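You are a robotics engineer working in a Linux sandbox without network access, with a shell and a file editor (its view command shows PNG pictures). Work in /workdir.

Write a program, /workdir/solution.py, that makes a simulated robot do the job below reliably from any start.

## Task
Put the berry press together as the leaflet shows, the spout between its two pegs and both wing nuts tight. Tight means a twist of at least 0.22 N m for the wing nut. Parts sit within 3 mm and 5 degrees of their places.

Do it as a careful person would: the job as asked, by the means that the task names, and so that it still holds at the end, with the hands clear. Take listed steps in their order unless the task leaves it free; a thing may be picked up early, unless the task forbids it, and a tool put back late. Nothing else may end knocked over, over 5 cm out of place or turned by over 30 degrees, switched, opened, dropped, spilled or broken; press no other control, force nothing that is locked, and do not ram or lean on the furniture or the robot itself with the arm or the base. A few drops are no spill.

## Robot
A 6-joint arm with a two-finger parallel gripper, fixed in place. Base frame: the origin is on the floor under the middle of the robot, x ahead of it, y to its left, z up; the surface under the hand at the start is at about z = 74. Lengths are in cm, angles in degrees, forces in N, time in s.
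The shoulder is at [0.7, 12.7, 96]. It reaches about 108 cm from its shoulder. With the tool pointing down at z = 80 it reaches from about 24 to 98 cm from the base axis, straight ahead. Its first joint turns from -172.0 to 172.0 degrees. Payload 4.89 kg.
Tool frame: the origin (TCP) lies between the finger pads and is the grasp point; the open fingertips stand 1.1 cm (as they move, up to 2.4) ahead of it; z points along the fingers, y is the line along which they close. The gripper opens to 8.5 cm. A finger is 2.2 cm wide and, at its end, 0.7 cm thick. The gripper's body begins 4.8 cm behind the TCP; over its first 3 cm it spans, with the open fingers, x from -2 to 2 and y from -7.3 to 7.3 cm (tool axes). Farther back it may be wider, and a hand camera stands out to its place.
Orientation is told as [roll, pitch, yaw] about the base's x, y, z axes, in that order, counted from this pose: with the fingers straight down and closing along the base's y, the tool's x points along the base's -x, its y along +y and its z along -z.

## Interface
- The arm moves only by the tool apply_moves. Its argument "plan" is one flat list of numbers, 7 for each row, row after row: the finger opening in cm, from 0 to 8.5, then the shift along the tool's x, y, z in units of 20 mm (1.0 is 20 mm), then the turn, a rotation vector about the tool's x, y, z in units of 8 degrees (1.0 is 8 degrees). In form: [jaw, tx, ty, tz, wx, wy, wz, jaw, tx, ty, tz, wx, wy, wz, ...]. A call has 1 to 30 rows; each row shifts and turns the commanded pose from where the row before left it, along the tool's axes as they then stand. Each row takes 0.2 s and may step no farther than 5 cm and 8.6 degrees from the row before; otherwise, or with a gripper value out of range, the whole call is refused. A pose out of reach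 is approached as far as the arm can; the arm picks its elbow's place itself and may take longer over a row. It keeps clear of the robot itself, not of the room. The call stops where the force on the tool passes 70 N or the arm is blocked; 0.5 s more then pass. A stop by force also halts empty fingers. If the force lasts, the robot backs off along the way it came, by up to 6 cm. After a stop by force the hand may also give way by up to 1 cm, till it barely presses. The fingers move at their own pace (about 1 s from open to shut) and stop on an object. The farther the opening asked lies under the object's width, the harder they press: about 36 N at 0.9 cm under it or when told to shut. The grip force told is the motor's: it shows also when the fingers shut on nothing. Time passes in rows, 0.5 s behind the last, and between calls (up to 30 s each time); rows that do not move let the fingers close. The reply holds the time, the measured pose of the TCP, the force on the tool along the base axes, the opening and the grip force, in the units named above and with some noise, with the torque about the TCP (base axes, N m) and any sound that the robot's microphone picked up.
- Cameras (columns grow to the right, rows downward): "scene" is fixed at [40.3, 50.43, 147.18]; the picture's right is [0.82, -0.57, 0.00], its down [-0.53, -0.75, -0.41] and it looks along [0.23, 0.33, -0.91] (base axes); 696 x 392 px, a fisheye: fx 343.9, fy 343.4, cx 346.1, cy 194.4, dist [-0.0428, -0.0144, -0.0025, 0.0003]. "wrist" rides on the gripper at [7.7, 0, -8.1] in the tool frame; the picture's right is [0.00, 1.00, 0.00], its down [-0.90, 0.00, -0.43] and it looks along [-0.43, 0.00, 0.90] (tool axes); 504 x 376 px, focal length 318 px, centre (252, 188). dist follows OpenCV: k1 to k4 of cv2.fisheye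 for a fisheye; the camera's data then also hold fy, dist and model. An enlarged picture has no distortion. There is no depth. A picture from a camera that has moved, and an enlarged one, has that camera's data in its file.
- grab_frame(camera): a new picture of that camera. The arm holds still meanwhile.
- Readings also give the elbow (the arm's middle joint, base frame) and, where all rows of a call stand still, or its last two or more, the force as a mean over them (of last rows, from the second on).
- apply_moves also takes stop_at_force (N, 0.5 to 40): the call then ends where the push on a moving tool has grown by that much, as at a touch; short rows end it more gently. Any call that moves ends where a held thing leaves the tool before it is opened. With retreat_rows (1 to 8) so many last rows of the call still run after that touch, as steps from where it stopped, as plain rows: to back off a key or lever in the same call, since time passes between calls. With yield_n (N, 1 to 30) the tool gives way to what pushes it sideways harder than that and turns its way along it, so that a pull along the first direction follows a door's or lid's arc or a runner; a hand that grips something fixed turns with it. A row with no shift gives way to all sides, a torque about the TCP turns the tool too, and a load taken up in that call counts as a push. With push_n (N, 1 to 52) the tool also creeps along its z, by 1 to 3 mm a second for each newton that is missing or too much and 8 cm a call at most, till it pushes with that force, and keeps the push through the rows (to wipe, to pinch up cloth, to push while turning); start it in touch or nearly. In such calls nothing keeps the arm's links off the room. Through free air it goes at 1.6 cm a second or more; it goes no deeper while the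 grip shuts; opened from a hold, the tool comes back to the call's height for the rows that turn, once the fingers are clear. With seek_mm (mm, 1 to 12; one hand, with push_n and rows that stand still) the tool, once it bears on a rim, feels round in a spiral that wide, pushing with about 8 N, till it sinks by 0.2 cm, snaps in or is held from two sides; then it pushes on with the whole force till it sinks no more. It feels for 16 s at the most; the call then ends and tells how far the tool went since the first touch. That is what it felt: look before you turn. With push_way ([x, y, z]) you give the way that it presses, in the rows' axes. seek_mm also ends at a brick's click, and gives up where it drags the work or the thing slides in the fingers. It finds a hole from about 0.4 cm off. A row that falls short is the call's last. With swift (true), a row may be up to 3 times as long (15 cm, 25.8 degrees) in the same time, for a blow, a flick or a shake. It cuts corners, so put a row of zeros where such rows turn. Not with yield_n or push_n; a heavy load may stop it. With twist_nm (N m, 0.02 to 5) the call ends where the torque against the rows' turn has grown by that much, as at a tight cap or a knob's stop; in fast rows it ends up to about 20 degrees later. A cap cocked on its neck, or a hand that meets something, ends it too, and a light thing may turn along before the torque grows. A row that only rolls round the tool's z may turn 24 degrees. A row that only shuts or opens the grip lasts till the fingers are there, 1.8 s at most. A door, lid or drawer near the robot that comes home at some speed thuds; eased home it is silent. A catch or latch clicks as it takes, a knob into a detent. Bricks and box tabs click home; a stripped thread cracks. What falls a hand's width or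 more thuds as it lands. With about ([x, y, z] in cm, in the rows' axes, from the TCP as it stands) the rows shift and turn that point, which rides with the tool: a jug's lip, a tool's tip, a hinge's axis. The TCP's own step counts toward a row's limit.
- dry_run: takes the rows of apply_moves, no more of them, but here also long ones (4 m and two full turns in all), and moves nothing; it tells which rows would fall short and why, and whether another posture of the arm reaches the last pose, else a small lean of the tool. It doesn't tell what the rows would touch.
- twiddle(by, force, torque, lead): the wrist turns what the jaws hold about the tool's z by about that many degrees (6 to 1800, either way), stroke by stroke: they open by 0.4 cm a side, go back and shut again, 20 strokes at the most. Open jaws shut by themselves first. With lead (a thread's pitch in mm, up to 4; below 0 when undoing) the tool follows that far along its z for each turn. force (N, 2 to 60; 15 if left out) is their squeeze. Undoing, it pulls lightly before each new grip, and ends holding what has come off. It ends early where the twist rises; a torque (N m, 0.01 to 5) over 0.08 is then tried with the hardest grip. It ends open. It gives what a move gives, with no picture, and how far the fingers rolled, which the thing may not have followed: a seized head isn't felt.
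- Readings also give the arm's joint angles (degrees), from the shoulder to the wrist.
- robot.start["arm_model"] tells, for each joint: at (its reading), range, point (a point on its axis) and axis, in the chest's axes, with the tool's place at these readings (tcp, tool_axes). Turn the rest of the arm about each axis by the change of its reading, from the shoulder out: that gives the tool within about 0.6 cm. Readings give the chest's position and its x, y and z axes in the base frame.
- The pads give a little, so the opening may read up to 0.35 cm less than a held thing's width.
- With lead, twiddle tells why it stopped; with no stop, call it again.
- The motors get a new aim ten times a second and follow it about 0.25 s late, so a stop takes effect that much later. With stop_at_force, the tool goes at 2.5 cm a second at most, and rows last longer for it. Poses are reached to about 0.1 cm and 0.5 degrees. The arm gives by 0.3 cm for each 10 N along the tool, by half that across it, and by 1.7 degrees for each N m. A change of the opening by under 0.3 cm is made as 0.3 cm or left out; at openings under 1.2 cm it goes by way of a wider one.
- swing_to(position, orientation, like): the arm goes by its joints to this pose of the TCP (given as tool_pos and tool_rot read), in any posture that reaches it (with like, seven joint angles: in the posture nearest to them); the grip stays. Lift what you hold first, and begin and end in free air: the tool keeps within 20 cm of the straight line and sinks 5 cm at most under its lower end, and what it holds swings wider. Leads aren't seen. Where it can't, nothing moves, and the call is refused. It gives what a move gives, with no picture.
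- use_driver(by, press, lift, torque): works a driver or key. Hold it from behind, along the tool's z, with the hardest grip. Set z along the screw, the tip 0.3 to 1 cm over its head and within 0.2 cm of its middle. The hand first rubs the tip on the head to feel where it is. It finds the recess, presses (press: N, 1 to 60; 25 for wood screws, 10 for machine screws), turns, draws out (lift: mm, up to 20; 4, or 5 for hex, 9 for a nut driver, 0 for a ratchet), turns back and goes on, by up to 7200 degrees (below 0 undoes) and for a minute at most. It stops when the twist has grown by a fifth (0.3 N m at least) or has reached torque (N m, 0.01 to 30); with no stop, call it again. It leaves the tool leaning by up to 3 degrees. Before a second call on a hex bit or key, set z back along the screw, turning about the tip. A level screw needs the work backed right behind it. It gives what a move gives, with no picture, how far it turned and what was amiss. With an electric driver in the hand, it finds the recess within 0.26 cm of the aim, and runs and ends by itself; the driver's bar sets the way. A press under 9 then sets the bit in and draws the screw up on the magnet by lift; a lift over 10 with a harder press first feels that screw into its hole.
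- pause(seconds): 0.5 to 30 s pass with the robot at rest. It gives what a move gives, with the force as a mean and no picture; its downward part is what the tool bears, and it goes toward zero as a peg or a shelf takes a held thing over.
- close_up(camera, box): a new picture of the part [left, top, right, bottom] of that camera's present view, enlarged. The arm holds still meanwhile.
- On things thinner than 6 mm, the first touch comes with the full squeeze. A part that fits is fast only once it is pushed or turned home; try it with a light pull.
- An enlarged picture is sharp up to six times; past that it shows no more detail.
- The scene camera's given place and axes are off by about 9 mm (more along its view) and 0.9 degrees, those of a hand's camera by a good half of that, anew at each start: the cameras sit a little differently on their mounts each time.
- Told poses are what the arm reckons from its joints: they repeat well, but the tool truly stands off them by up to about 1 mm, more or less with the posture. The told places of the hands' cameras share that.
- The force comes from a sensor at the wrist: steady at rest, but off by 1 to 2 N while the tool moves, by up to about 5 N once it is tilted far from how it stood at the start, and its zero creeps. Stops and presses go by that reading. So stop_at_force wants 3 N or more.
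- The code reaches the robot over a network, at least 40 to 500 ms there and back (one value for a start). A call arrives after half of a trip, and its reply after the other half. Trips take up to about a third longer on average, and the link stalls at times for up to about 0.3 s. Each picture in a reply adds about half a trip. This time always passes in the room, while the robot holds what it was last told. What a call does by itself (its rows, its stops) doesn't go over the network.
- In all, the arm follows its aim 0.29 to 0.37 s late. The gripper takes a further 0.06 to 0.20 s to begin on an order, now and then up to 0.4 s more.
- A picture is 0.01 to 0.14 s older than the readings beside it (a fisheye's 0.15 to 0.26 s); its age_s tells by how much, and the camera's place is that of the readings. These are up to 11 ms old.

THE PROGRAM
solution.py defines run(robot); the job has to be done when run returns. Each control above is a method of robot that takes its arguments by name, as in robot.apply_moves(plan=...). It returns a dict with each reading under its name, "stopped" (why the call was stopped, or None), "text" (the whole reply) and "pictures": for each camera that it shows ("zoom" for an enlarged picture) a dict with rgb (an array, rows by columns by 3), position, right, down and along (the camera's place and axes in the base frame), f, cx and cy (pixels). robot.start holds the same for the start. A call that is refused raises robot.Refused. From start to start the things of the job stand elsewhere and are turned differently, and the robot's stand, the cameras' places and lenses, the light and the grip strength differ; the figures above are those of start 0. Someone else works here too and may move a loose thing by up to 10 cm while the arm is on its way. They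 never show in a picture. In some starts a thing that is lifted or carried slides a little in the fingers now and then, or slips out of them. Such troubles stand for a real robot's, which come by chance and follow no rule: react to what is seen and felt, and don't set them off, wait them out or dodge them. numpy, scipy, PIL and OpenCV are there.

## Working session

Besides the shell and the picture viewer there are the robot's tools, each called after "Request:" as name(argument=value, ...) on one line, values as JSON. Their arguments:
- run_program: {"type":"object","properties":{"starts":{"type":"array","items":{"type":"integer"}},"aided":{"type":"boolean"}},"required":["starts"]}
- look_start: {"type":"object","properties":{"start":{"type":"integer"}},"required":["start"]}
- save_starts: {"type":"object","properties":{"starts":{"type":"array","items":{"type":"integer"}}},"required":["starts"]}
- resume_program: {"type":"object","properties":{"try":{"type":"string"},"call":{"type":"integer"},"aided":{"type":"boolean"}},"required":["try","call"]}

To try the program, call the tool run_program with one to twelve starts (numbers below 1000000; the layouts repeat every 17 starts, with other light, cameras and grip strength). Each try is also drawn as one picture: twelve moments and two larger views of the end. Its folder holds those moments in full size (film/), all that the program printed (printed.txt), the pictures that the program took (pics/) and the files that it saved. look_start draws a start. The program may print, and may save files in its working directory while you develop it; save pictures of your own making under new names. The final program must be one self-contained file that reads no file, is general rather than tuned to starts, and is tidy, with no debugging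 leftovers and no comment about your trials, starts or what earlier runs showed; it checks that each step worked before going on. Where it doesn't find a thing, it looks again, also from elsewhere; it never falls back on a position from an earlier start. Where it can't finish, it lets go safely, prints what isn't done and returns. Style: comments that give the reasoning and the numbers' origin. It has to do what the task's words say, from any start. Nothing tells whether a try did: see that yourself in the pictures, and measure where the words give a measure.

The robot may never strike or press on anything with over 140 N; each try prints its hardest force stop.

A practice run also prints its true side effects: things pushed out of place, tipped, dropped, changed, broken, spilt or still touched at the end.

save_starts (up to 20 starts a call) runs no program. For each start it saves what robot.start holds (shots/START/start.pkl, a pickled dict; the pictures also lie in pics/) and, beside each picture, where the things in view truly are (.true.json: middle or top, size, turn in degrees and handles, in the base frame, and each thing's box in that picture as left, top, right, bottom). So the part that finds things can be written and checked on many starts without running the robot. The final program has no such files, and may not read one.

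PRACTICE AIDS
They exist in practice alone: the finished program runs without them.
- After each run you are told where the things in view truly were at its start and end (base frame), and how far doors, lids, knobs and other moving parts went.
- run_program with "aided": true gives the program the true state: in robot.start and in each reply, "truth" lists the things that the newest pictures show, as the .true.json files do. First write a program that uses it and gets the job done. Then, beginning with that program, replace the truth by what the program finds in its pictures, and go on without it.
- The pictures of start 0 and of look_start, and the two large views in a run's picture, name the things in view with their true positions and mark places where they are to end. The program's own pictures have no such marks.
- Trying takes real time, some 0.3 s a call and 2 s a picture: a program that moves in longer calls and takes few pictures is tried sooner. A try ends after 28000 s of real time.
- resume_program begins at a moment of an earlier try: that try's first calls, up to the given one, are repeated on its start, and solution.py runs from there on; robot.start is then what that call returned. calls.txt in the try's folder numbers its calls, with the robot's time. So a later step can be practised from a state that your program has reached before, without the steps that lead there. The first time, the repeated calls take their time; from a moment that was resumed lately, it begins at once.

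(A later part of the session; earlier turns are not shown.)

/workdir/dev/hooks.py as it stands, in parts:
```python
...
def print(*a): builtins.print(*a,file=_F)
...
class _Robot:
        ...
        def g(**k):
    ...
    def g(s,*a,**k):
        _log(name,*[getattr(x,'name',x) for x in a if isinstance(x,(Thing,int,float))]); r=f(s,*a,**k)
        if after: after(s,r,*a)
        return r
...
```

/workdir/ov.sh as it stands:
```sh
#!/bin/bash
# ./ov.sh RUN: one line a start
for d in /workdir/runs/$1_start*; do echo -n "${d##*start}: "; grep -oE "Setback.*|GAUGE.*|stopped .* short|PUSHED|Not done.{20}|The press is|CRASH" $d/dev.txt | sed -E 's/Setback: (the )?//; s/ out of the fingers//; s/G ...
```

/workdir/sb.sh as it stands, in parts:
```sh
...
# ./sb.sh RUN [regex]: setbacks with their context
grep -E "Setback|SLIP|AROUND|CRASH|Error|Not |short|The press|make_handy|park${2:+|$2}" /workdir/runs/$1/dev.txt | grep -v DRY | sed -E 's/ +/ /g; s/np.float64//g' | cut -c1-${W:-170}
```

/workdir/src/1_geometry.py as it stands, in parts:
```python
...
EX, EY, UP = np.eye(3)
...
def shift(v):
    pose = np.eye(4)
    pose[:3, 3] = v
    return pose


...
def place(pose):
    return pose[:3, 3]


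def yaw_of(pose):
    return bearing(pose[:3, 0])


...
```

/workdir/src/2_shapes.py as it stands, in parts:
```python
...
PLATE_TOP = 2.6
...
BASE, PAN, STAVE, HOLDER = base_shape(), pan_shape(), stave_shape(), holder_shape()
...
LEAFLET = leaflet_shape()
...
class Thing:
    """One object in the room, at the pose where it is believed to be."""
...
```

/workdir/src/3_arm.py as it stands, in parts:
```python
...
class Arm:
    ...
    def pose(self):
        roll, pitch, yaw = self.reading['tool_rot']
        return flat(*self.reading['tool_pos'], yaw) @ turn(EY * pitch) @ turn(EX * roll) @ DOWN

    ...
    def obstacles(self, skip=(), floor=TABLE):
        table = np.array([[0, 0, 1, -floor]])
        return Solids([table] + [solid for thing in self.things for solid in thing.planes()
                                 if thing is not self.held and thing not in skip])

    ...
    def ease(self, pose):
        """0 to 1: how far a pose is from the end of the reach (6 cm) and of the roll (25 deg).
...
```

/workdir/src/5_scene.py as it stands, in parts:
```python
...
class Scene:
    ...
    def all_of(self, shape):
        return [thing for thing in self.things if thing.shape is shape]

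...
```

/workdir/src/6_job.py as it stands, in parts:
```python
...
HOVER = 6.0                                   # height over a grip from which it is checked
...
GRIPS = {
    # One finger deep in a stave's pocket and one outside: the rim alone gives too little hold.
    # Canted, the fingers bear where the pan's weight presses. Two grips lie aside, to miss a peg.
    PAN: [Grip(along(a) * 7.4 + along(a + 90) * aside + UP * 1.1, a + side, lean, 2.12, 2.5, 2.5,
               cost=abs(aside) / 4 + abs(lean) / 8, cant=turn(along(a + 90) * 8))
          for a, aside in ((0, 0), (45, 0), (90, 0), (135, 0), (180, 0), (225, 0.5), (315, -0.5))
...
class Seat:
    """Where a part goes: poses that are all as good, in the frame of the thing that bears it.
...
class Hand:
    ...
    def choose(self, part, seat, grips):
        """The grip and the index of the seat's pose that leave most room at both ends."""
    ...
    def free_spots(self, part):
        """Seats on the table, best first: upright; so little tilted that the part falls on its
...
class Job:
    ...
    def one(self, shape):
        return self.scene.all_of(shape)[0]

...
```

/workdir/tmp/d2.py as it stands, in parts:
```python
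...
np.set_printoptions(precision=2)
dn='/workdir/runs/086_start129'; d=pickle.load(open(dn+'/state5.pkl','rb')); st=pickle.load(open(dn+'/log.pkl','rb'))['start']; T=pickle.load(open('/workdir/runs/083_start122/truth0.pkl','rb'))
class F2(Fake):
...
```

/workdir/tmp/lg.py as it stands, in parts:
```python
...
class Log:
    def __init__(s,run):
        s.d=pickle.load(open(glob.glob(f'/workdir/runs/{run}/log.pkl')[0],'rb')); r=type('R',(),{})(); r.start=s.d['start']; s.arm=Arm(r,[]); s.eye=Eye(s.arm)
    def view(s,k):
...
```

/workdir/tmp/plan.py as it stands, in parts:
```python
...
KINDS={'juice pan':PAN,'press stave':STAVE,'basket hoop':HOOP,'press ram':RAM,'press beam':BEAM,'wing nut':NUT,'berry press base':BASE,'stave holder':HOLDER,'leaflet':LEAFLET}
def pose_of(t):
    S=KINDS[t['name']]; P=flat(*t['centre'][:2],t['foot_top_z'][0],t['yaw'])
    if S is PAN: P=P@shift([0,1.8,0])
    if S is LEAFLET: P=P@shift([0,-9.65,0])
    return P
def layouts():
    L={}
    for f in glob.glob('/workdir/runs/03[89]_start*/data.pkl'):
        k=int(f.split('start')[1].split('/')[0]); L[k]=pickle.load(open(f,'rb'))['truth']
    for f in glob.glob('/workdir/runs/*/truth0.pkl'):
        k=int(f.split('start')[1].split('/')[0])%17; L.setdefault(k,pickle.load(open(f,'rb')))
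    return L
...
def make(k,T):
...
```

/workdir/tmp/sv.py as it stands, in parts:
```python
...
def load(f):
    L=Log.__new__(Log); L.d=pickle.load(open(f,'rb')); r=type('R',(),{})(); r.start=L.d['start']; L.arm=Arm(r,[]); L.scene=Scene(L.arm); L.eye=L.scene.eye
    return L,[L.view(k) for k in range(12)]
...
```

Request:
run_program(starts=[129,143,161,166,168,177,179,192,193,200], aided=true)

```text
start 129: the program ran to its end; ended at 1490 s after 845 calls; force stops 0; side effects: none; picture: runs/091_start129/film.png
truly, at the start (base frame, cm): juice pan middle [86.7, 6.7, 75.4], turned -38.0 degrees; press stave middle [31.9, 39.0, 80.3], turned 40.0 degrees; press stave middle [35.1, 35.1, 80.3], turned 40.0 degrees; press stave middle [38.3, 31.3, 80.3], turned 40.0 degrees; press stave middle [41.5, 27.5, 80.3], turned 40.0 degrees; press stave middle [37.1, 43.3, 80.3], turned 40.0 degrees; press stave middle [40.3, 39.5, 80.3], turned 40.0 degrees; press stave middle [43.5, 35.7, 80.3], turned 40.0 degrees; press stave middle [46.7, 31.8, 80.3], turned 40.0 degrees; basket hoop middle [54.0, 49.6, 75.1], turned 53.0 degrees; press ram middle [26.7, 51.5, 80.0], turned -100.0 degrees; press beam middle [58.9, -1.0, 75.1], turned -56.0 degrees; wing nut middle [92.9, -15.9, 75.2], turned 88.0 degrees; wing nut middle [98.4, -11.2, 75.2], turned 169.0 degrees; berry press base middle [65.8, 25.5, 84.8], turned -45.0 degrees; stave holder middle [39.3, 35.4, 75.4], turned -50.0 degrees
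truly, at the end (base frame, cm): juice pan middle [64.5, 24.1, 78.0], turned -45.0 degrees; press stave middle [61.8, 21.3, 82.5], turned 135.0 degrees; press stave middle [60.1, 25.4, 82.5], turned 90.0 degrees; press stave middle [71.5, 25.3, 82.5], turned -91.0 degrees; press stave middle [61.7, 29.4, 82.5], turned -135.0 degrees; press stave middle [65.8, 19.6, 82.5], turned 0.0 degrees; press stave middle [65.7, 31.1, 82.5], turned 0.0 degrees; press stave middle [69.8, 29.4, 82.5], turned -45.0 degrees; press stave middle [69.8, 21.3, 82.5], turned -135.0 degrees; basket hoop middle [65.7, 25.4, 87.1], turned 0.0 degrees; press ram middle [65.9, 25.5, 84.8], turned -145.0 degrees; press beam middle [65.8, 25.4, 91.9], turned 135.0 degrees; wing nut middle [73.1, 18.1, 94.2], turned -96.0 degrees; wing nut middle [58.4, 32.8, 94.2], turned -47.0 degrees; berry press base middle [65.7, 25.5, 84.8], turned -45.0 degrees

start 143: the program ran to its end; ended at 1504 s after 874 calls; force stops 0; side effects: none; picture: runs/091_start143/film.png
truly, at the start (base frame, cm): juice pan middle [72.6, 18.5, 75.4], turned -41.0 degrees; press stave middle [20.6, 48.7, 80.3], turned 47.0 degrees; press stave middle [24.2, 45.3, 80.3], turned 47.0 degrees; press stave middle [27.9, 41.8, 80.3], turned 47.0 degrees; press stave middle [31.5, 38.4, 80.3], turned 47.0 degrees; press stave middle [25.3, 53.7, 80.3], turned 47.0 degrees; press stave middle [28.9, 50.2, 80.3], turned 47.0 degrees; press stave middle [32.6, 46.8, 80.3], turned 47.0 degrees; press stave middle [36.2, 43.3, 80.3], turned 47.0 degrees; basket hoop middle [46.7, 61.0, 75.1], turned 97.0 degrees; press ram middle [36.8, 78.5, 80.0], turned 151.0 degrees; press beam middle [82.3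, 10.2, 75.1], turned 46.0 degrees; wing nut middle [73.5, -7.8, 75.2], turned -164.0 degrees; wing nut middle [98.9, 13.0, 75.2], turned 37.0 degrees; stave holder middle [28.4, 46.0, 75.4], turned -43.0 degrees; berry press base middle [55.1, 36.1, 84.8], turned -45.0 degrees
truly, at the end (base frame, cm): juice pan middle [53.9, 34.7, 78.0], turned -45.0 degrees; press stave middle [51.1, 32.1, 82.5], turned 136.0 degrees; press stave middle [49.4, 36.0, 82.5], turned 90.0 degrees; press stave middle [60.9, 36.0, 82.5], turned -90.0 degrees; press stave middle [55.1, 30.3, 82.5], turned 0.0 degrees; press stave middle [55.2, 41.7, 82.5], turned -180.0 degrees; press stave middle [59.1, 40.0, 82.5], turned -45.0 degrees; basket hoop middle [55.2, 36.0, 87.1], turned 1.0 degrees; press ram middle [55.2, 36.0, 84.8], turned 107.0 degrees; press beam middle [55.2, 36.0, 91.9], turned -45.0 degrees; wing nut middle [47.8, 43.4, 94.2], turned 141.0 degrees; wing nut middle [62.5, 28.7, 94.2], turned -115.0 degrees; berry press base middle [55.1, 36.1, 84.8], turned -45.0 degrees; leaflet middle [85.0, 51.8, 87.3], turned -43.0 degrees

start 161: the program ran to its end; ended at 1732 s after 882 calls; force stops 0; side effects: none; picture: runs/091_start161/film.png
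truly, at the start (base frame, cm): juice pan middle [82.7, 24.1, 75.4], turned -46.0 degrees; press stave middle [36.8, 57.0, 80.3], turned 36.0 degrees; press stave middle [39.8, 52.9, 80.3], turned 36.0 degrees; press stave middle [42.7, 48.9, 80.3], turned 36.0 degrees; press stave middle [45.6, 44.8, 80.3], turned 36.0 degrees; press stave middle [42.4, 60.9, 80.3], turned 36.0 degrees; press stave middle [45.3, 56.9, 80.3], turned 36.0 degrees; press stave middle [48.2, 52.8, 80.3], turned 36.0 degrees; press stave middle [51.1, 48.8, 80.3], turned 36.0 degrees; basket hoop middle [58.0, 67.7, 75.1], turned -101.0 degrees; press ram middle [27.7, 69.9, 80.0], turned -103.0 degrees; press beam middle [94.6, 14.8, 75.1], turned 42.0 degrees; wing nut middle [75.8, -10.8, 75.2], turned 96.0 degrees; wing nut middle [103.0, 13.6, 75.2], turned -78.0 degrees
truly, at the end (base frame, cm): juice pan middle [64.5, 38.3, 78.0], turned -45.0 degrees; press stave middle [61.8, 35.6, 82.5], turned 134.0 degrees; press stave middle [60.1, 39.6, 82.5], turned 89.0 degrees; press stave middle [71.5, 39.7, 82.5], turned -91.0 degrees; press stave middle [61.8, 43.7, 82.5], turned -136.0 degrees; press stave middle [65.8, 33.9, 82.5], turned 0.0 degrees; press stave middle [65.7, 45.3, 82.5], turned 179.0 degrees; press stave middle [69.8, 43.6, 82.5], turned -45.0 degrees; press stave middle [69.8, 35.6, 82.5], turned 44.0 degrees; basket hoop middle [65.7, 39.6, 87.2], turned 179.0 degrees; press ram middle [65.8, 39.6, 84.8], turned -148.0 degrees; press beam middle [65.8, 39.6, 91.9], turned -45.0 degrees; wing nut middle [58.4, 47.0, 94.2], turned -160.0 degrees; wing nut middle [73.1, 32.3, 94.2], turned -91.0 degrees; berry press base middle [65.7, 39.6, 84.8], turned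 -45.0 degrees

start 166: the program ran to its end; ended at 2019 s after 1025 calls; force stops 0; side effects: none; picture: runs/091_start166/film.png
truly, at the start (base frame, cm): juice pan middle [85.3, 11.8, 75.4], turned -49.0 degrees; press stave middle [33.3, 36.1, 80.3], turned 80.0 degrees; press stave middle [38.2, 35.3, 80.3], turned 80.0 degrees; press stave middle [43.1, 34.4, 80.3], turned 80.0 degrees; press stave middle [48.0, 33.6, 80.3], turned 80.0 degrees; press stave middle [34.4, 42.8, 80.3], turned 80.0 degrees; press stave middle [39.3, 42.0, 80.3], turned 80.0 degrees; press stave middle [44.3, 41.1, 80.3], turned 80.0 degrees; press stave middle [49.2, 40.3, 80.3], turned 80.0 degrees; basket hoop middle [65.5, 60.3, 75.1], turned 117.0 degrees; press ram middle [30.3, 62.3, 80.0], turned -32.0 degrees; press beam middle [99.9, 6.4, 75.1], turned 39.0 degrees; wing nut middle [93.8, -16.3, 75.2], turned 150.0 degrees; wing nut middle [108.1, 3.9, 75.2], turned -77.0 degrees
truly, at the end (base frame, cm): juice pan middle [68.0, 27.7, 78.0], turned -45.0 degrees; press stave middle [65.2, 25.0, 82.5], turned 134.0 degrees; press stave middle [63.6, 29.0, 82.5], turned -91.0 degrees; press stave middle [75.0, 29.0, 82.5], turned 89.0 degrees; press stave middle [65.1, 33.0, 82.5], turned -136.0 degrees; press stave middle [69.2, 23.3, 82.5], turned 179.0 degrees; press stave middle [69.2, 34.7, 82.5], turned 179.0 degrees; press stave middle [73.3, 33.0, 82.5], turned -46.0 degrees; press stave middle [73.3, 25.0, 82.5], turned -136.0 degrees; basket hoop middle [69.3, 29.1, 87.2], turned 44.0 degrees; press ram middle [69.3, 29.1, 84.8], turned -75.0 degrees; press beam middle [69.4, 29.0, 91.9], turned -45.0 degrees; wing nut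 middle [61.9, 36.4, 94.2], turned -88.0 degrees; wing nut middle [76.6, 21.6, 94.2], turned -179.0 degrees; berry press base middle [69.3, 29.0, 84.8], turned -45.0 degrees

start 168: the program ran to its end; ended at 1533 s after 970 calls; force stops 0; side effects: none; picture: runs/091_start168/film.png
truly, at the start (base frame, cm): juice pan middle [70.5, 18.1, 75.4], turned -45.0 degrees; press stave middle [15.4, 41.3, 80.3], turned 55.0 degrees; press stave middle [19.6, 38.4, 80.3], turned 55.0 degrees; press stave middle [23.7, 35.6, 80.3], turned 55.0 degrees; press stave middle [27.8, 32.7, 80.3], turned 55.0 degrees; press stave middle [19.3, 46.8, 80.3], turned 55.0 degrees; press stave middle [23.4, 44.0, 80.3], turned 55.0 degrees; press stave middle [27.5, 41.1, 80.3], turned 55.0 degrees; press stave middle [31.6, 38.3, 80.3], turned 55.0 degrees; basket hoop middle [48.7, 60.5, 75.1], turned -45.0 degrees; press ram middle [27.9, 69.4, 80.0], turned -76.0 degrees; press beam middle [75.8, 6.2, 75.1], turned 45.0 degrees; wing nut middle [78.7, -0.9, 75.2], turned 54.0 degrees; stave holder middle [23.5, 39.8, 75.4], turned -35.0 degrees
truly, at the end (base frame, cm): juice pan middle [50.4, 31.3, 78.0], turned -45.0 degrees; press stave middle [47.6, 28.5, 82.5], turned 135.0 degrees; press stave middle [46.0, 32.6, 82.5], turned 90.0 degrees; press stave middle [57.3, 32.6, 82.5], turned -90.0 degrees; press stave middle [47.6, 36.6, 82.5], turned -136.0 degrees; press stave middle [51.7, 26.9, 82.5], turned 0.0 degrees; press stave middle [51.7, 38.2, 82.5], turned 180.0 degrees; press stave middle [55.6, 36.6, 82.5], turned -45.0 degrees; press stave middle [55.7, 28.5, 82.5], turned -135.0 degrees; basket hoop middle [51.6, 32.5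, 87.1], turned -46.0 degrees; press ram middle [51.7, 32.6, 84.8], turned -121.0 degrees; press beam middle [51.6, 32.6, 91.9], turned -45.0 degrees; wing nut middle [59.0, 25.2, 94.2], turned 14.0 degrees; wing nut middle [44.2, 39.9, 94.2], turned 8.0 degrees; berry press base middle [51.6, 32.5, 84.8], turned -45.0 degrees; leaflet middle [84.3, 44.6, 87.3], turned -42.0 degrees

start 177: the program ran to its end; ended at 1468 s after 810 calls; force stops 0; side effects: none; picture: runs/091_start177/film.png
truly, at the start (base frame, cm): juice pan middle [72.6, 18.5, 75.4], turned -41.0 degrees; press stave middle [20.6, 48.7, 80.3], turned 47.0 degrees; press stave middle [24.2, 45.3, 80.3], turned 47.0 degrees; press stave middle [27.9, 41.8, 80.3], turned 47.0 degrees; press stave middle [31.5, 38.4, 80.3], turned 47.0 degrees; press stave middle [25.3, 53.7, 80.3], turned 47.0 degrees; press stave middle [28.9, 50.2, 80.3], turned 47.0 degrees; press stave middle [32.6, 46.8, 80.3], turned 47.0 degrees; press stave middle [36.2, 43.3, 80.3], turned 47.0 degrees; basket hoop middle [46.7, 61.0, 75.1], turned 97.0 degrees; press ram middle [36.8, 78.5, 80.0], turned 151.0 degrees; press beam middle [82.3, 10.2, 75.1], turned 46.0 degrees; wing nut middle [73.5, -7.8, 75.2], turned -164.0 degrees; wing nut middle [98.9, 13.0, 75.2], turned 37.0 degrees; stave holder middle [28.4, 46.0, 75.4], turned -43.0 degrees
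truly, at the end (base frame, cm): juice pan middle [53.9, 34.8, 78.0], turned -45.0 degrees; press stave middle [51.2, 32.1, 82.5], turned 135.0 degrees; press stave middle [49.4, 36.0, 82.5], turned 90.0 degrees; press stave middle [60.9, 36.2, 82.5], turned -90.0 degrees; press stave middle [55.1, 30.4, 82.5], turned 1.0 degrees; press stave middle [55.1, 41.8, 82.5], turned -180.0 degrees; press stave middle [59.2, 40.1, 82.5], turned -44.0 degrees; basket hoop middle [55.2, 36.2, 87.2], turned 46.0 degrees; press ram middle [55.2, 36.1, 84.8], turned 107.0 degrees; press beam middle [55.1, 36.1, 91.9], turned -46.0 degrees; wing nut middle [47.8, 43.4, 94.2], turned 65.0 degrees; wing nut middle [62.5, 28.7, 94.2], turned -38.0 degrees; berry press base middle [55.1, 36.1, 84.8], turned -45.0 degrees; leaflet middle [85.0, 51.8, 87.3], turned -43.0 degrees

start 179: the program ran to its end; ended at 319 s after 170 calls; force stops 0; side effects: none; picture: runs/091_start179/film.png
truly, at the start (base frame, cm): juice pan middle [83.8, -57.9, 75.4], turned 176.0 degrees; press stave middle [57.9, 6.4, 80.3], turned 7.0 degrees; press stave middle [58.5, 1.4, 80.3], turned 7.0 degrees; press stave middle [59.2, -3.5, 80.3], turned 7.0 degrees; press stave middle [59.9, -8.5, 80.3], turned 7.0 degrees; press stave middle [64.6, 7.3, 80.3], turned 7.0 degrees; press stave middle [65.3, 2.3, 80.3], turned 7.0 degrees; press stave middle [65.9, -2.6, 80.3], turned 7.0 degrees; press stave middle [66.6, -7.6, 80.3], turned 7.0 degrees; basket hoop middle [95.7, -2.6, 75.1], turned -160.0 degrees; press ram middle [79.9, 18.0, 80.0], turned -123.0 degrees; press beam middle [54.1, -63.9, 75.1], turned -109.0 degrees; stave holder middle [62.2, -0.6,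 75.4], turned -83.0 degrees
truly, at the end (base frame, cm): juice pan middle [83.8, -57.9, 75.4], turned 176.0 degrees; press stave middle [57.9, 6.4, 80.3], turned 7.0 degrees; press stave middle [58.5, 1.4, 80.3], turned 7.0 degrees; press stave middle [59.2, -3.5, 80.3], turned 7.0 degrees; press stave middle [59.9, -8.5, 80.3], turned 7.0 degrees; press stave middle [64.6, 7.3, 80.3], turned 7.0 degrees; press stave middle [65.3, 2.3, 80.3], turned 7.0 degrees; press stave middle [65.9, -2.6, 80.3], turned 7.0 degrees; press stave middle [66.6, -7.6, 80.3], turned 7.0 degrees; basket hoop middle [95.7, -2.6, 75.1], turned -160.0 degrees; press ram middle [79.9, 18.0, 80.0], turned -123.0 degrees; press beam middle [54.1, -63.9, 75.1], turned -109.0 degrees; wing nut middle [64.2, -64.8, 75.2], turned -141.0 degrees; wing nut middle [74.4, -76.3, 75.2], turned 177.0 degrees; berry press base middle [74.5, -28.5, 84.8], turned -90.0 degrees; leaflet middle [109.9, -39.9, 87.3], turned -91.0 degrees

start 192: the program ran to its end; ended at 1722 s after 931 calls; force stops 0; side effects: none; picture: runs/091_start192/film.png
truly, at the start (base frame, cm): juice pan middle [67.7, 19.8, 75.4], turned -45.0 degrees; press stave middle [22.0, 54.9, 80.3], turned 48.0 degrees; press stave middle [25.7, 51.5, 80.3], turned 48.0 degrees; press stave middle [29.5, 48.2, 80.3], turned 48.0 degrees; press stave middle [33.2, 44.9, 80.3], turned 48.0 degrees; press stave middle [26.5, 60.0, 80.3], turned 48.0 degrees; press stave middle [30.3, 56.6, 80.3], turned 48.0 degrees; press stave middle [34.0, 53.3, 80.3], turned 48.0 degrees; press stave middle [37.7, 50.0, 80.3], turned 48.0 degrees; basket hoop middle [35.2, 75.6, 75.1], turned 131.0 degrees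; press ram middle [15.6, 64.6, 80.0], turned -15.0 degrees; press beam middle [78.6, 14.0, 75.1], turned 45.0 degrees; wing nut middle [76.6, 1.6, 75.2], turned -32.0 degrees; wing nut middle [88.9, 30.6, 75.2], turned 81.0 degrees; berry press base middle [51.6, 39.6, 84.8], turned -45.0 degrees; stave holder middle [29.9, 52.4, 75.4], turned -42.0 degrees
truly, at the end (base frame, cm): juice pan middle [50.4, 38.3, 78.0], turned -45.0 degrees; press stave middle [47.5, 35.6, 82.5], turned 135.0 degrees; press stave middle [45.9, 39.5, 82.5], turned 90.0 degrees; press stave middle [57.3, 39.5, 82.5], turned -90.0 degrees; press stave middle [51.7, 33.9, 82.5], turned 0.0 degrees; press stave middle [51.7, 45.2, 82.5], turned 180.0 degrees; press stave middle [55.7, 43.5, 82.5], turned -45.0 degrees; basket hoop middle [51.6, 39.6, 87.1], turned 135.0 degrees; press ram middle [51.6, 39.6, 84.8], turned -59.0 degrees; press beam middle [51.6, 39.5, 91.9], turned -45.0 degrees; wing nut middle [44.3, 47.0, 94.1], turned 162.0 degrees; wing nut middle [59.0, 32.2, 94.2], turned 69.0 degrees; berry press base middle [51.6, 39.6, 84.8], turned -45.0 degrees; leaflet middle [71.4, 65.5, 87.3], turned -56.0 degrees

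start 193: the program ran to its end; ended at 1675 s after 998 calls; force stops 0; side effects: none; picture: runs/091_start193/film.png
truly, at the start (base frame, cm): juice pan middle [75.9, 7.8, 75.4], turned -45.0 degrees; press stave middle [27.1, 43.7, 80.3], turned 34.0 degrees; press stave middle [29.9, 39.5, 80.3], turned 34.0 degrees; press stave middle [32.7, 35.4, 80.3], turned 34.0 degrees; press stave middle [35.5, 31.3, 80.3], turned 34.0 degrees; press stave middle [32.7, 47.5, 80.3], turned 34.0 degrees; press stave middle [35.5, 43.4, 80.3], turned 34.0 degrees; press stave middle [38.3, 39.2, 80.3], turned 34.0 degrees; press stave middle [41.1, 35.1, 80.3], turned 34.0 degrees; basket hoop middle [63.8, 55.0, 75.1], turned 134.0 degrees; press ram middle [46.6, 66.6, 80.0], turned -179.0 degrees; press beam middle [90.8, 4.0, 75.1], turned 46.0 degrees; wing nut middle [78.9, -8.6, 75.2], turned -122.0 degrees; wing nut middle [99.8, -1.0, 75.2], turned -133.0 degrees; berry press base middle [62.2, 29.0, 84.8], turned -45.0 degrees
truly, at the end (base frame, cm): juice pan middle [61.0, 27.7, 78.0], turned -44.0 degrees; press stave middle [58.3, 24.9, 82.5], turned 136.0 degrees; press stave middle [56.6, 28.9, 82.5], turned 92.0 degrees; press stave middle [67.9, 29.0, 82.5], turned -88.0 degrees; press stave middle [58.2, 33.0, 82.5], turned -134.0 degrees; press stave middle [62.3, 23.3, 82.5], turned 1.0 degrees; press stave middle [62.2, 34.7, 82.5], turned -179.0 degrees; press stave middle [66.2, 33.1, 82.5], turned -44.0 degrees; press stave middle [66.3, 25.0, 82.5], turned -133.0 degrees; basket hoop middle [62.4, 29.0, 87.2], turned 91.0 degrees; press ram middle [62.3, 29.0, 84.8], turned 137.0 degrees; press beam middle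 [62.2, 29.0, 91.9], turned -45.0 degrees; wing nut middle [54.9, 36.4, 94.2], turned 86.0 degrees; wing nut middle [69.6, 21.7, 94.2], turned 134.0 degrees; berry press base middle [62.2, 29.0, 84.8], turned -45.0 degrees; leaflet middle [94.6, 41.3, 87.3], turned -29.0 degrees

start 200: the program ran to its end; ended at 1662 s after 834 calls; force stops 0; side effects: none; picture: runs/091_start200/film.png
truly, at the start (base frame, cm): juice pan middle [85.3, 11.8, 75.4], turned -49.0 degrees; press stave middle [33.3, 36.1, 80.3], turned 80.0 degrees; press stave middle [38.2, 35.3, 80.3], turned 80.0 degrees; press stave middle [43.1, 34.4, 80.3], turned 80.0 degrees; press stave middle [48.0, 33.6, 80.3], turned 80.0 degrees; press stave middle [34.4, 42.8, 80.3], turned 80.0 degrees; press stave middle [39.3, 42.0, 80.3], turned 80.0 degrees; press stave middle [44.3, 41.1, 80.3], turned 80.0 degrees; press stave middle [49.2, 40.3, 80.3], turned 80.0 degrees; basket hoop middle [65.5, 60.3, 75.1], turned 117.0 degrees; press ram middle [30.3, 62.3, 80.0], turned -32.0 degrees; press beam middle [99.9, 6.4, 75.1], turned 39.0 degrees; wing nut middle [93.8, -16.3, 75.2], turned 150.0 degrees; wing nut middle [108.1, 3.9, 75.2], turned -77.0 degrees
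truly, at the end (base frame, cm): juice pan middle [68.0, 27.7, 78.0], turned -45.0 degrees; press stave middle [65.2, 24.9, 82.5], turned 135.0 degrees; press stave middle [63.5, 28.9, 82.5], turned -90.0 degrees; press stave middle [74.9, 29.0, 82.5], turned 90.0 degrees; press stave middle [65.1, 33.0, 82.5], turned -135.0 degrees; press stave middle [69.2, 23.2, 82.5], turned -180.0 degrees; press stave middle [69.2, 34.6, 82.5], turned -180.0 degrees; press stave middle [73.2, 33.0, 82.5], turned -45.0 degrees; press stave middle [73.2, 24.9, 82.5], turned -135.0 degrees; basket hoop middle [69.2, 28.9, 87.1], turned 45.0 degrees; press ram middle [69.3, 29.0, 84.8], turned -76.0 degrees; press beam middle [69.2, 29.0, 91.9], turned -45.0 degrees; wing nut middle [61.9, 36.3, 94.2], turned -131.0 degrees; wing nut middle [76.6, 21.6, 94.2], turned -140.0 degrees; berry press base middle [69.3, 29.0, 84.8], turned -45.0 degrees
```

```bash
cd /workdir && ./ov.sh 091 | cut -c1-400; head -30 runs/091_start179/dev.txt | cut -c1-160; grep -h "COLOUR" runs/091_*/dev.txt | sed -E 's/.*COLOUR (.*) ([0-9]) ([01]\.[0-9]+)/\1\2 \3/; s/wing //' | sort | awk '{k=$1; if(n[k]++<6) s[k]=s[k]" "$NF} END{for(k in s) print k,s[k]}'
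```

```text
129: PUSHED;The press is; staves:8
143: fingers met something over the hoop;The press is; staves:8
161: The press is; staves:8
166: G 0.26/-0.16;ram is not where it was;The press is; staves:8
168: PUSHED;fingers met something over the beam;The press is; staves:8
177: The press is; staves:8
179: 8 there is no way to hold the pan;Not done: put the pan on, st; staves:0
192: pan slipped;G 0.30/0.83;G 0.67/0.74;G 0.41/0.51;wing nut slipped;The press is; staves:8
193: The press is; staves:8
200: The press is; staves:8
[0 0s v-1] ==== STEP 0 discover
[0 0s v-1] survey 0
[38 62s v11] calibrate
[56 103s v17]   base err(-0.01,0.00,0.00 w-0.0 t0.0/0) [-0.62  0.14 -0.52] [ 0.34 -0.25  0.35]
[56 103s v17]   fit0 pan 0.71 by [-0.76 -0.56  0.  ] [  0.    0.  131.2] err(1.24,-0.53,0.02 w-44.8 t0.0/0)
[56 103s v17]   fit1 stave holder+ 0.86 by [-0.29 -0.81  0.  ] [ 0.   0.  -2.5] 
[56 103s v17]   fit2 hoop 0.93 by [-0.38 -0.78  0.  ] [ 0.   0.  19.5] err(0.07,-0.03,0.05 w-0.5 t0.0/0)
[56 103s v17]   fit3 ram 0.85 by [-0.19 -0.45  0.  ] [0. 0. 0.] err(0.06,0.10,0.00 w0.0 t0.0/0)
[56 103s v17]   fit4 beam 0.92 by [-1.01 -0.36  0.  ] [ 0.   0.  -1.4] err(0.04,0.02,0.00 w-0.4 t0.0/0)
[56 103s v17]   fit5 wing nut 0.68 by [-0.56 -0.94  0.  ] [ 0.   0.  -2.1] err(0.14,-0.04,0.02 w0.9 t0.0/0)
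[56 103s v17]   fit6 wing nut 0.68 by [-0.75 -0.91  0.  ] [ 0.   0.  15.4] err(0.00,0.04,0.02 w0.4 t0.0/0)
[56 103s v17]   fit7 leaflet 0.46 by [0.31 0.97 0.  ] [ 0.   0.  -1.7] 
[56 103s v17]   fit8 leaflet 0.54 by [-2.48 -2.6   0.  ] [  0.    0.  -10.9] 
[56 103s v17]   fit9 leaflet 0.14 by [-3.62 46.64  0.  ] [ 0.   0.  20.4] 
[56 103s v17] ==== STEP 1 fit_pan
[56 103s v17] locate pan
[61 123s v19]   fit10 pan 0.90 by [ 0.   -0.19  0.  ] [   0.     0.  -168.5] err(-0.05,0.04,0.02 w0.5 t0.0/0)
[61 123s v19] make_handy pan
Setback: there is no way to hold the pan.
[61 123s v19] recover
[63 123s v19] AROUND [('pan', 83.8, -57.9, 75.4, 176.0, 0)]
[63 123s v19] locate base
[72 145s v22]   fit11 base 0.82 by [ 0.01 -0.   -0.01] [ 0.  0. -0.] err(-0.01,0.00,-0.01 w-0.0 t0.0/0)
[72 145s v22] locate pan
[76 150s v24]   fit12 pan 0.89 by [-0.18 -0.01  0.  ] [  0.    0.  101.5] err(1.66,-1.88,0.02 w-89.5 t0.0/0)
[76 150s v24] make_handy pan
Setback: there is no way to hold the pan.
[76 150s v24] recover
[78 150s v24] AROUND []
[78 150s v24] locate base
pan3  0.82 0.87 0.87 0.88 0.88 0.89
ram3  0.93 0.94 0.95 0.95 0.95 0.95
stave1  0.43 0.51 0.55 0.57 0.63 0.64
stave3  0.38 0.40 0.42 0.43 0.44 0.44
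hoop3  0.86 0.89 0.89 0.89 0.91 0.92
nut3  0.74 0.76 0.77 0.80 0.81 0.81
beam3  0.93 0.94 0.95 0.96 0.96 0.96
```

```bash
cd /workdir/tmp && grep -E "fit[0-9]+ pan" ../runs/091_start179/dev.txt | cut -c1-130; python3 lg.py 091_start179 3 0.9 f10 f12 v23; cat > d4.py <<'E'
from plan import *
import plan
np.set_printoptions(precision=1)
for dn in sys.argv[1:]:
    dn='/workdir/runs/'+dn
    d=pickle.load(open(dn+'/state1.pkl','rb')); st=pickle.load(open(dn+'/log.pkl','rb'))['start']; T=pickle.load(open('/workdir/runs/083_start122/truth0.pkl','rb'))
    class F2(Fake):
        def __init__(s,k): s.start=st; s.P=None; s.gap=8.5; s.t=0; s.calls=0
    plan.Fake=F2
    job=make(0,T); sc=job.scene; arm=job.arm
    sc.things[:]=[Thing(n,KINDS[k],p) for n,k,p in d['things']]; TT=sc.things
    sc.press=[TT[i] for i in d['press']]; sc.stock=[TT[i] for i in d['stock']]; sc.spots=d['spots']; sc.base,sc.holder=sc.all_of(BASE)+sc.all_of(HOLDER)
    pan=job.one(PAN); T0=pickle.load(open(dn+'/truth0.pkl','rb')); pan.pose=[pose_of(t) for t in T0 if 'pan' in t['name']][0]
    lf=job.one(LEAFLET); print(dn[-12:],arm.linkage.root,'leaflet',place(lf.pose),round(yaw_of(lf.pose)),[(place(pose_of(t)),t['yaw']) for t in T0 if 'leaf' in t['name']])
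    ob=arm.obstacles([pan],floor=0); seat=Seat(sc.base,[shift(UP*PLATE_TOP)],1.6,8)
    A=[job.hand.ease([pan.pose@shift(UP*h)@g.pose for h in (0,HOVER)],ob,g.before) for g in GRIPS[PAN]]
    B=[job.hand.ease([seat.pose(0,z)@g.pose for z in (0,3.8)],ob,g.after) for g in GRIPS[PAN]]
    print(np.reshape(A,(7,10)).max(1),np.reshape(B,(7,10)).max(1))
    for sp in job.hand.free_spots(pan):
        ly=pan.pose; S=[]
        for pan.pose in sp.poses:
            c=job.hand.choose(pan,seat,GRIPS[PAN]); S.append(c.score if c else -np.inf)
        pan.pose=ly; print({tuple(np.round(place(p)[:2]/4)*4) for p in sp.poses[::6]}.__repr__().replace('np.float64',''),np.array(S)); break
E
python3 d4.py 091_start179 086_start128 081_start111
```

```text
[56 103s v17]   fit0 pan 0.71 by [-0.76 -0.56  0.  ] [  0.    0.  131.2] err(1.24,-0.53,0.02 w-44.8 t0.0/0)
[61 123s v19]   fit10 pan 0.90 by [ 0.   -0.19  0.  ] [   0.     0.  -168.5] err(-0.05,0.04,0.02 w0.5 t0.0/0)
[76 150s v24]   fit12 pan 0.89 by [-0.18 -0.01  0.  ] [  0.    0.  101.5] err(1.66,-1.88,0.02 w-89.5 t0.0/0)
[91 177s v29]   fit14 pan 0.87 by [-0.01  0.16  0.  ] [   0.     0.  -168.4] err(-0.04,0.04,0.02 w0.6 t0.0/0)
[106 204s v34]   fit16 pan 0.90 by [-0.21  0.01  0.  ] [   0.     0.  -168.5] err(-0.04,0.05,0.02 w0.5 t0.0/0)
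[121 231s v39]   fit18 pan 0.90 by [-0.19 -0.02  0.  ] [  0.    0.  101.4] err(1.66,-1.88,0.02 w-89.6 t0.0/0)
[136 258s v44]   fit20 pan 0.85 by [-0.01  0.17  0.  ] [  0.    0.  146.6] err(1.19,-0.55,0.02 w-44.4 t0.0/0)
[151 285s v49]   fit22 pan 0.90 by [ 0.07 -0.14  0.  ] [  0.    0.  146.4] err(1.19,-0.53,0.02 w-44.6 t0.0/0)
[166 312s v54]   fit24 pan 0.90 by [0.07 0.14 0.  ] [  0.    0.  146.5] err(1.19,-0.58,0.02 w-44.5 t0.0/0)
091_start179 [ 6. -0. 96.] leaflet [103.  -39.8  74. ] 83 []
[ 2.   1.4 -inf -inf -inf -inf  2. ] [-inf -inf -inf -inf -inf  1.6  1.6]
set() []
086_start128 [ 6.  0. 96.] leaflet [100.  -39.5  74. ] -94 []
[ 2.   1.4 -inf -inf -inf -inf  2. ] [-inf -inf  2.  -inf -inf  1.6  1.6]
{((84.0), (-60.0)), ((76.0), (-52.0))} [ 2.8  3.   1.5  1.8  3.1  2.6 -inf  1.8  3.9  3.6  1.9 -inf  3.5  3.5  3.9  3.9  3.5  3.9]
081_start111 [ 6. -0. 96.] leaflet [ 99.1 -39.   74. ] -96 [(array([100.3, -39.7,  74. ]), -91.0)]
[ 2.   1.4 -inf -inf -inf -inf  2. ] [-inf -inf  2.  -inf -inf  1.6  1.6]
{((84.0), (-60.0)), ((76.0), (-52.0))} [ 2.9  3.1  1.6  1.9  3.1  2.6 -inf  1.9  3.9  2.  -inf  3.5  3.5  3.9  3.9 -inf -inf -inf -inf]
```

View /workdir/tmp/m.png

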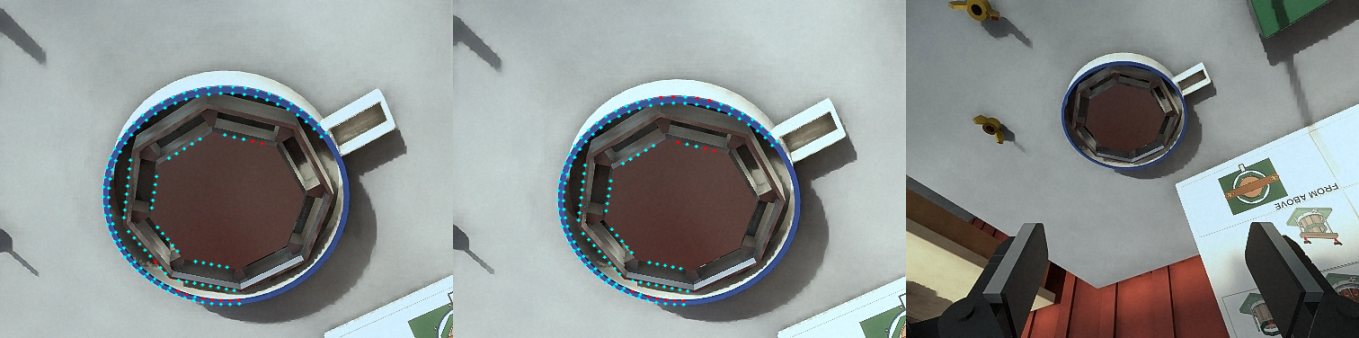

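```bash
cd /workdir && wc -l src/*.py && grep -n -i "leaflet" src/*.py
```

```text
   114 src/1_geometry.py
   258 src/2_shapes.py
   317 src/3_arm.py
   429 src/4_eye.py
   325 src/5_scene.py
   720 src/6_job.py
  2163 total
src/2_shapes.py:177:def leaflet_shape():
src/2_shapes.py:192:LEAFLET = leaflet_shape()
src/4_eye.py:421:    LEAFLET: Pattern(range(0, 360, 4), turns(),   # a white card with three dark drawings
src/5_scene.py:61:                  ('leaflet', LEAFLET, 1)]
src/5_scene.py:95:        if support < AFAR and thing.shape is not LEAFLET:     # that is only to be kept clear of
src/6_job.py:411:# The steps of the leaflet
```

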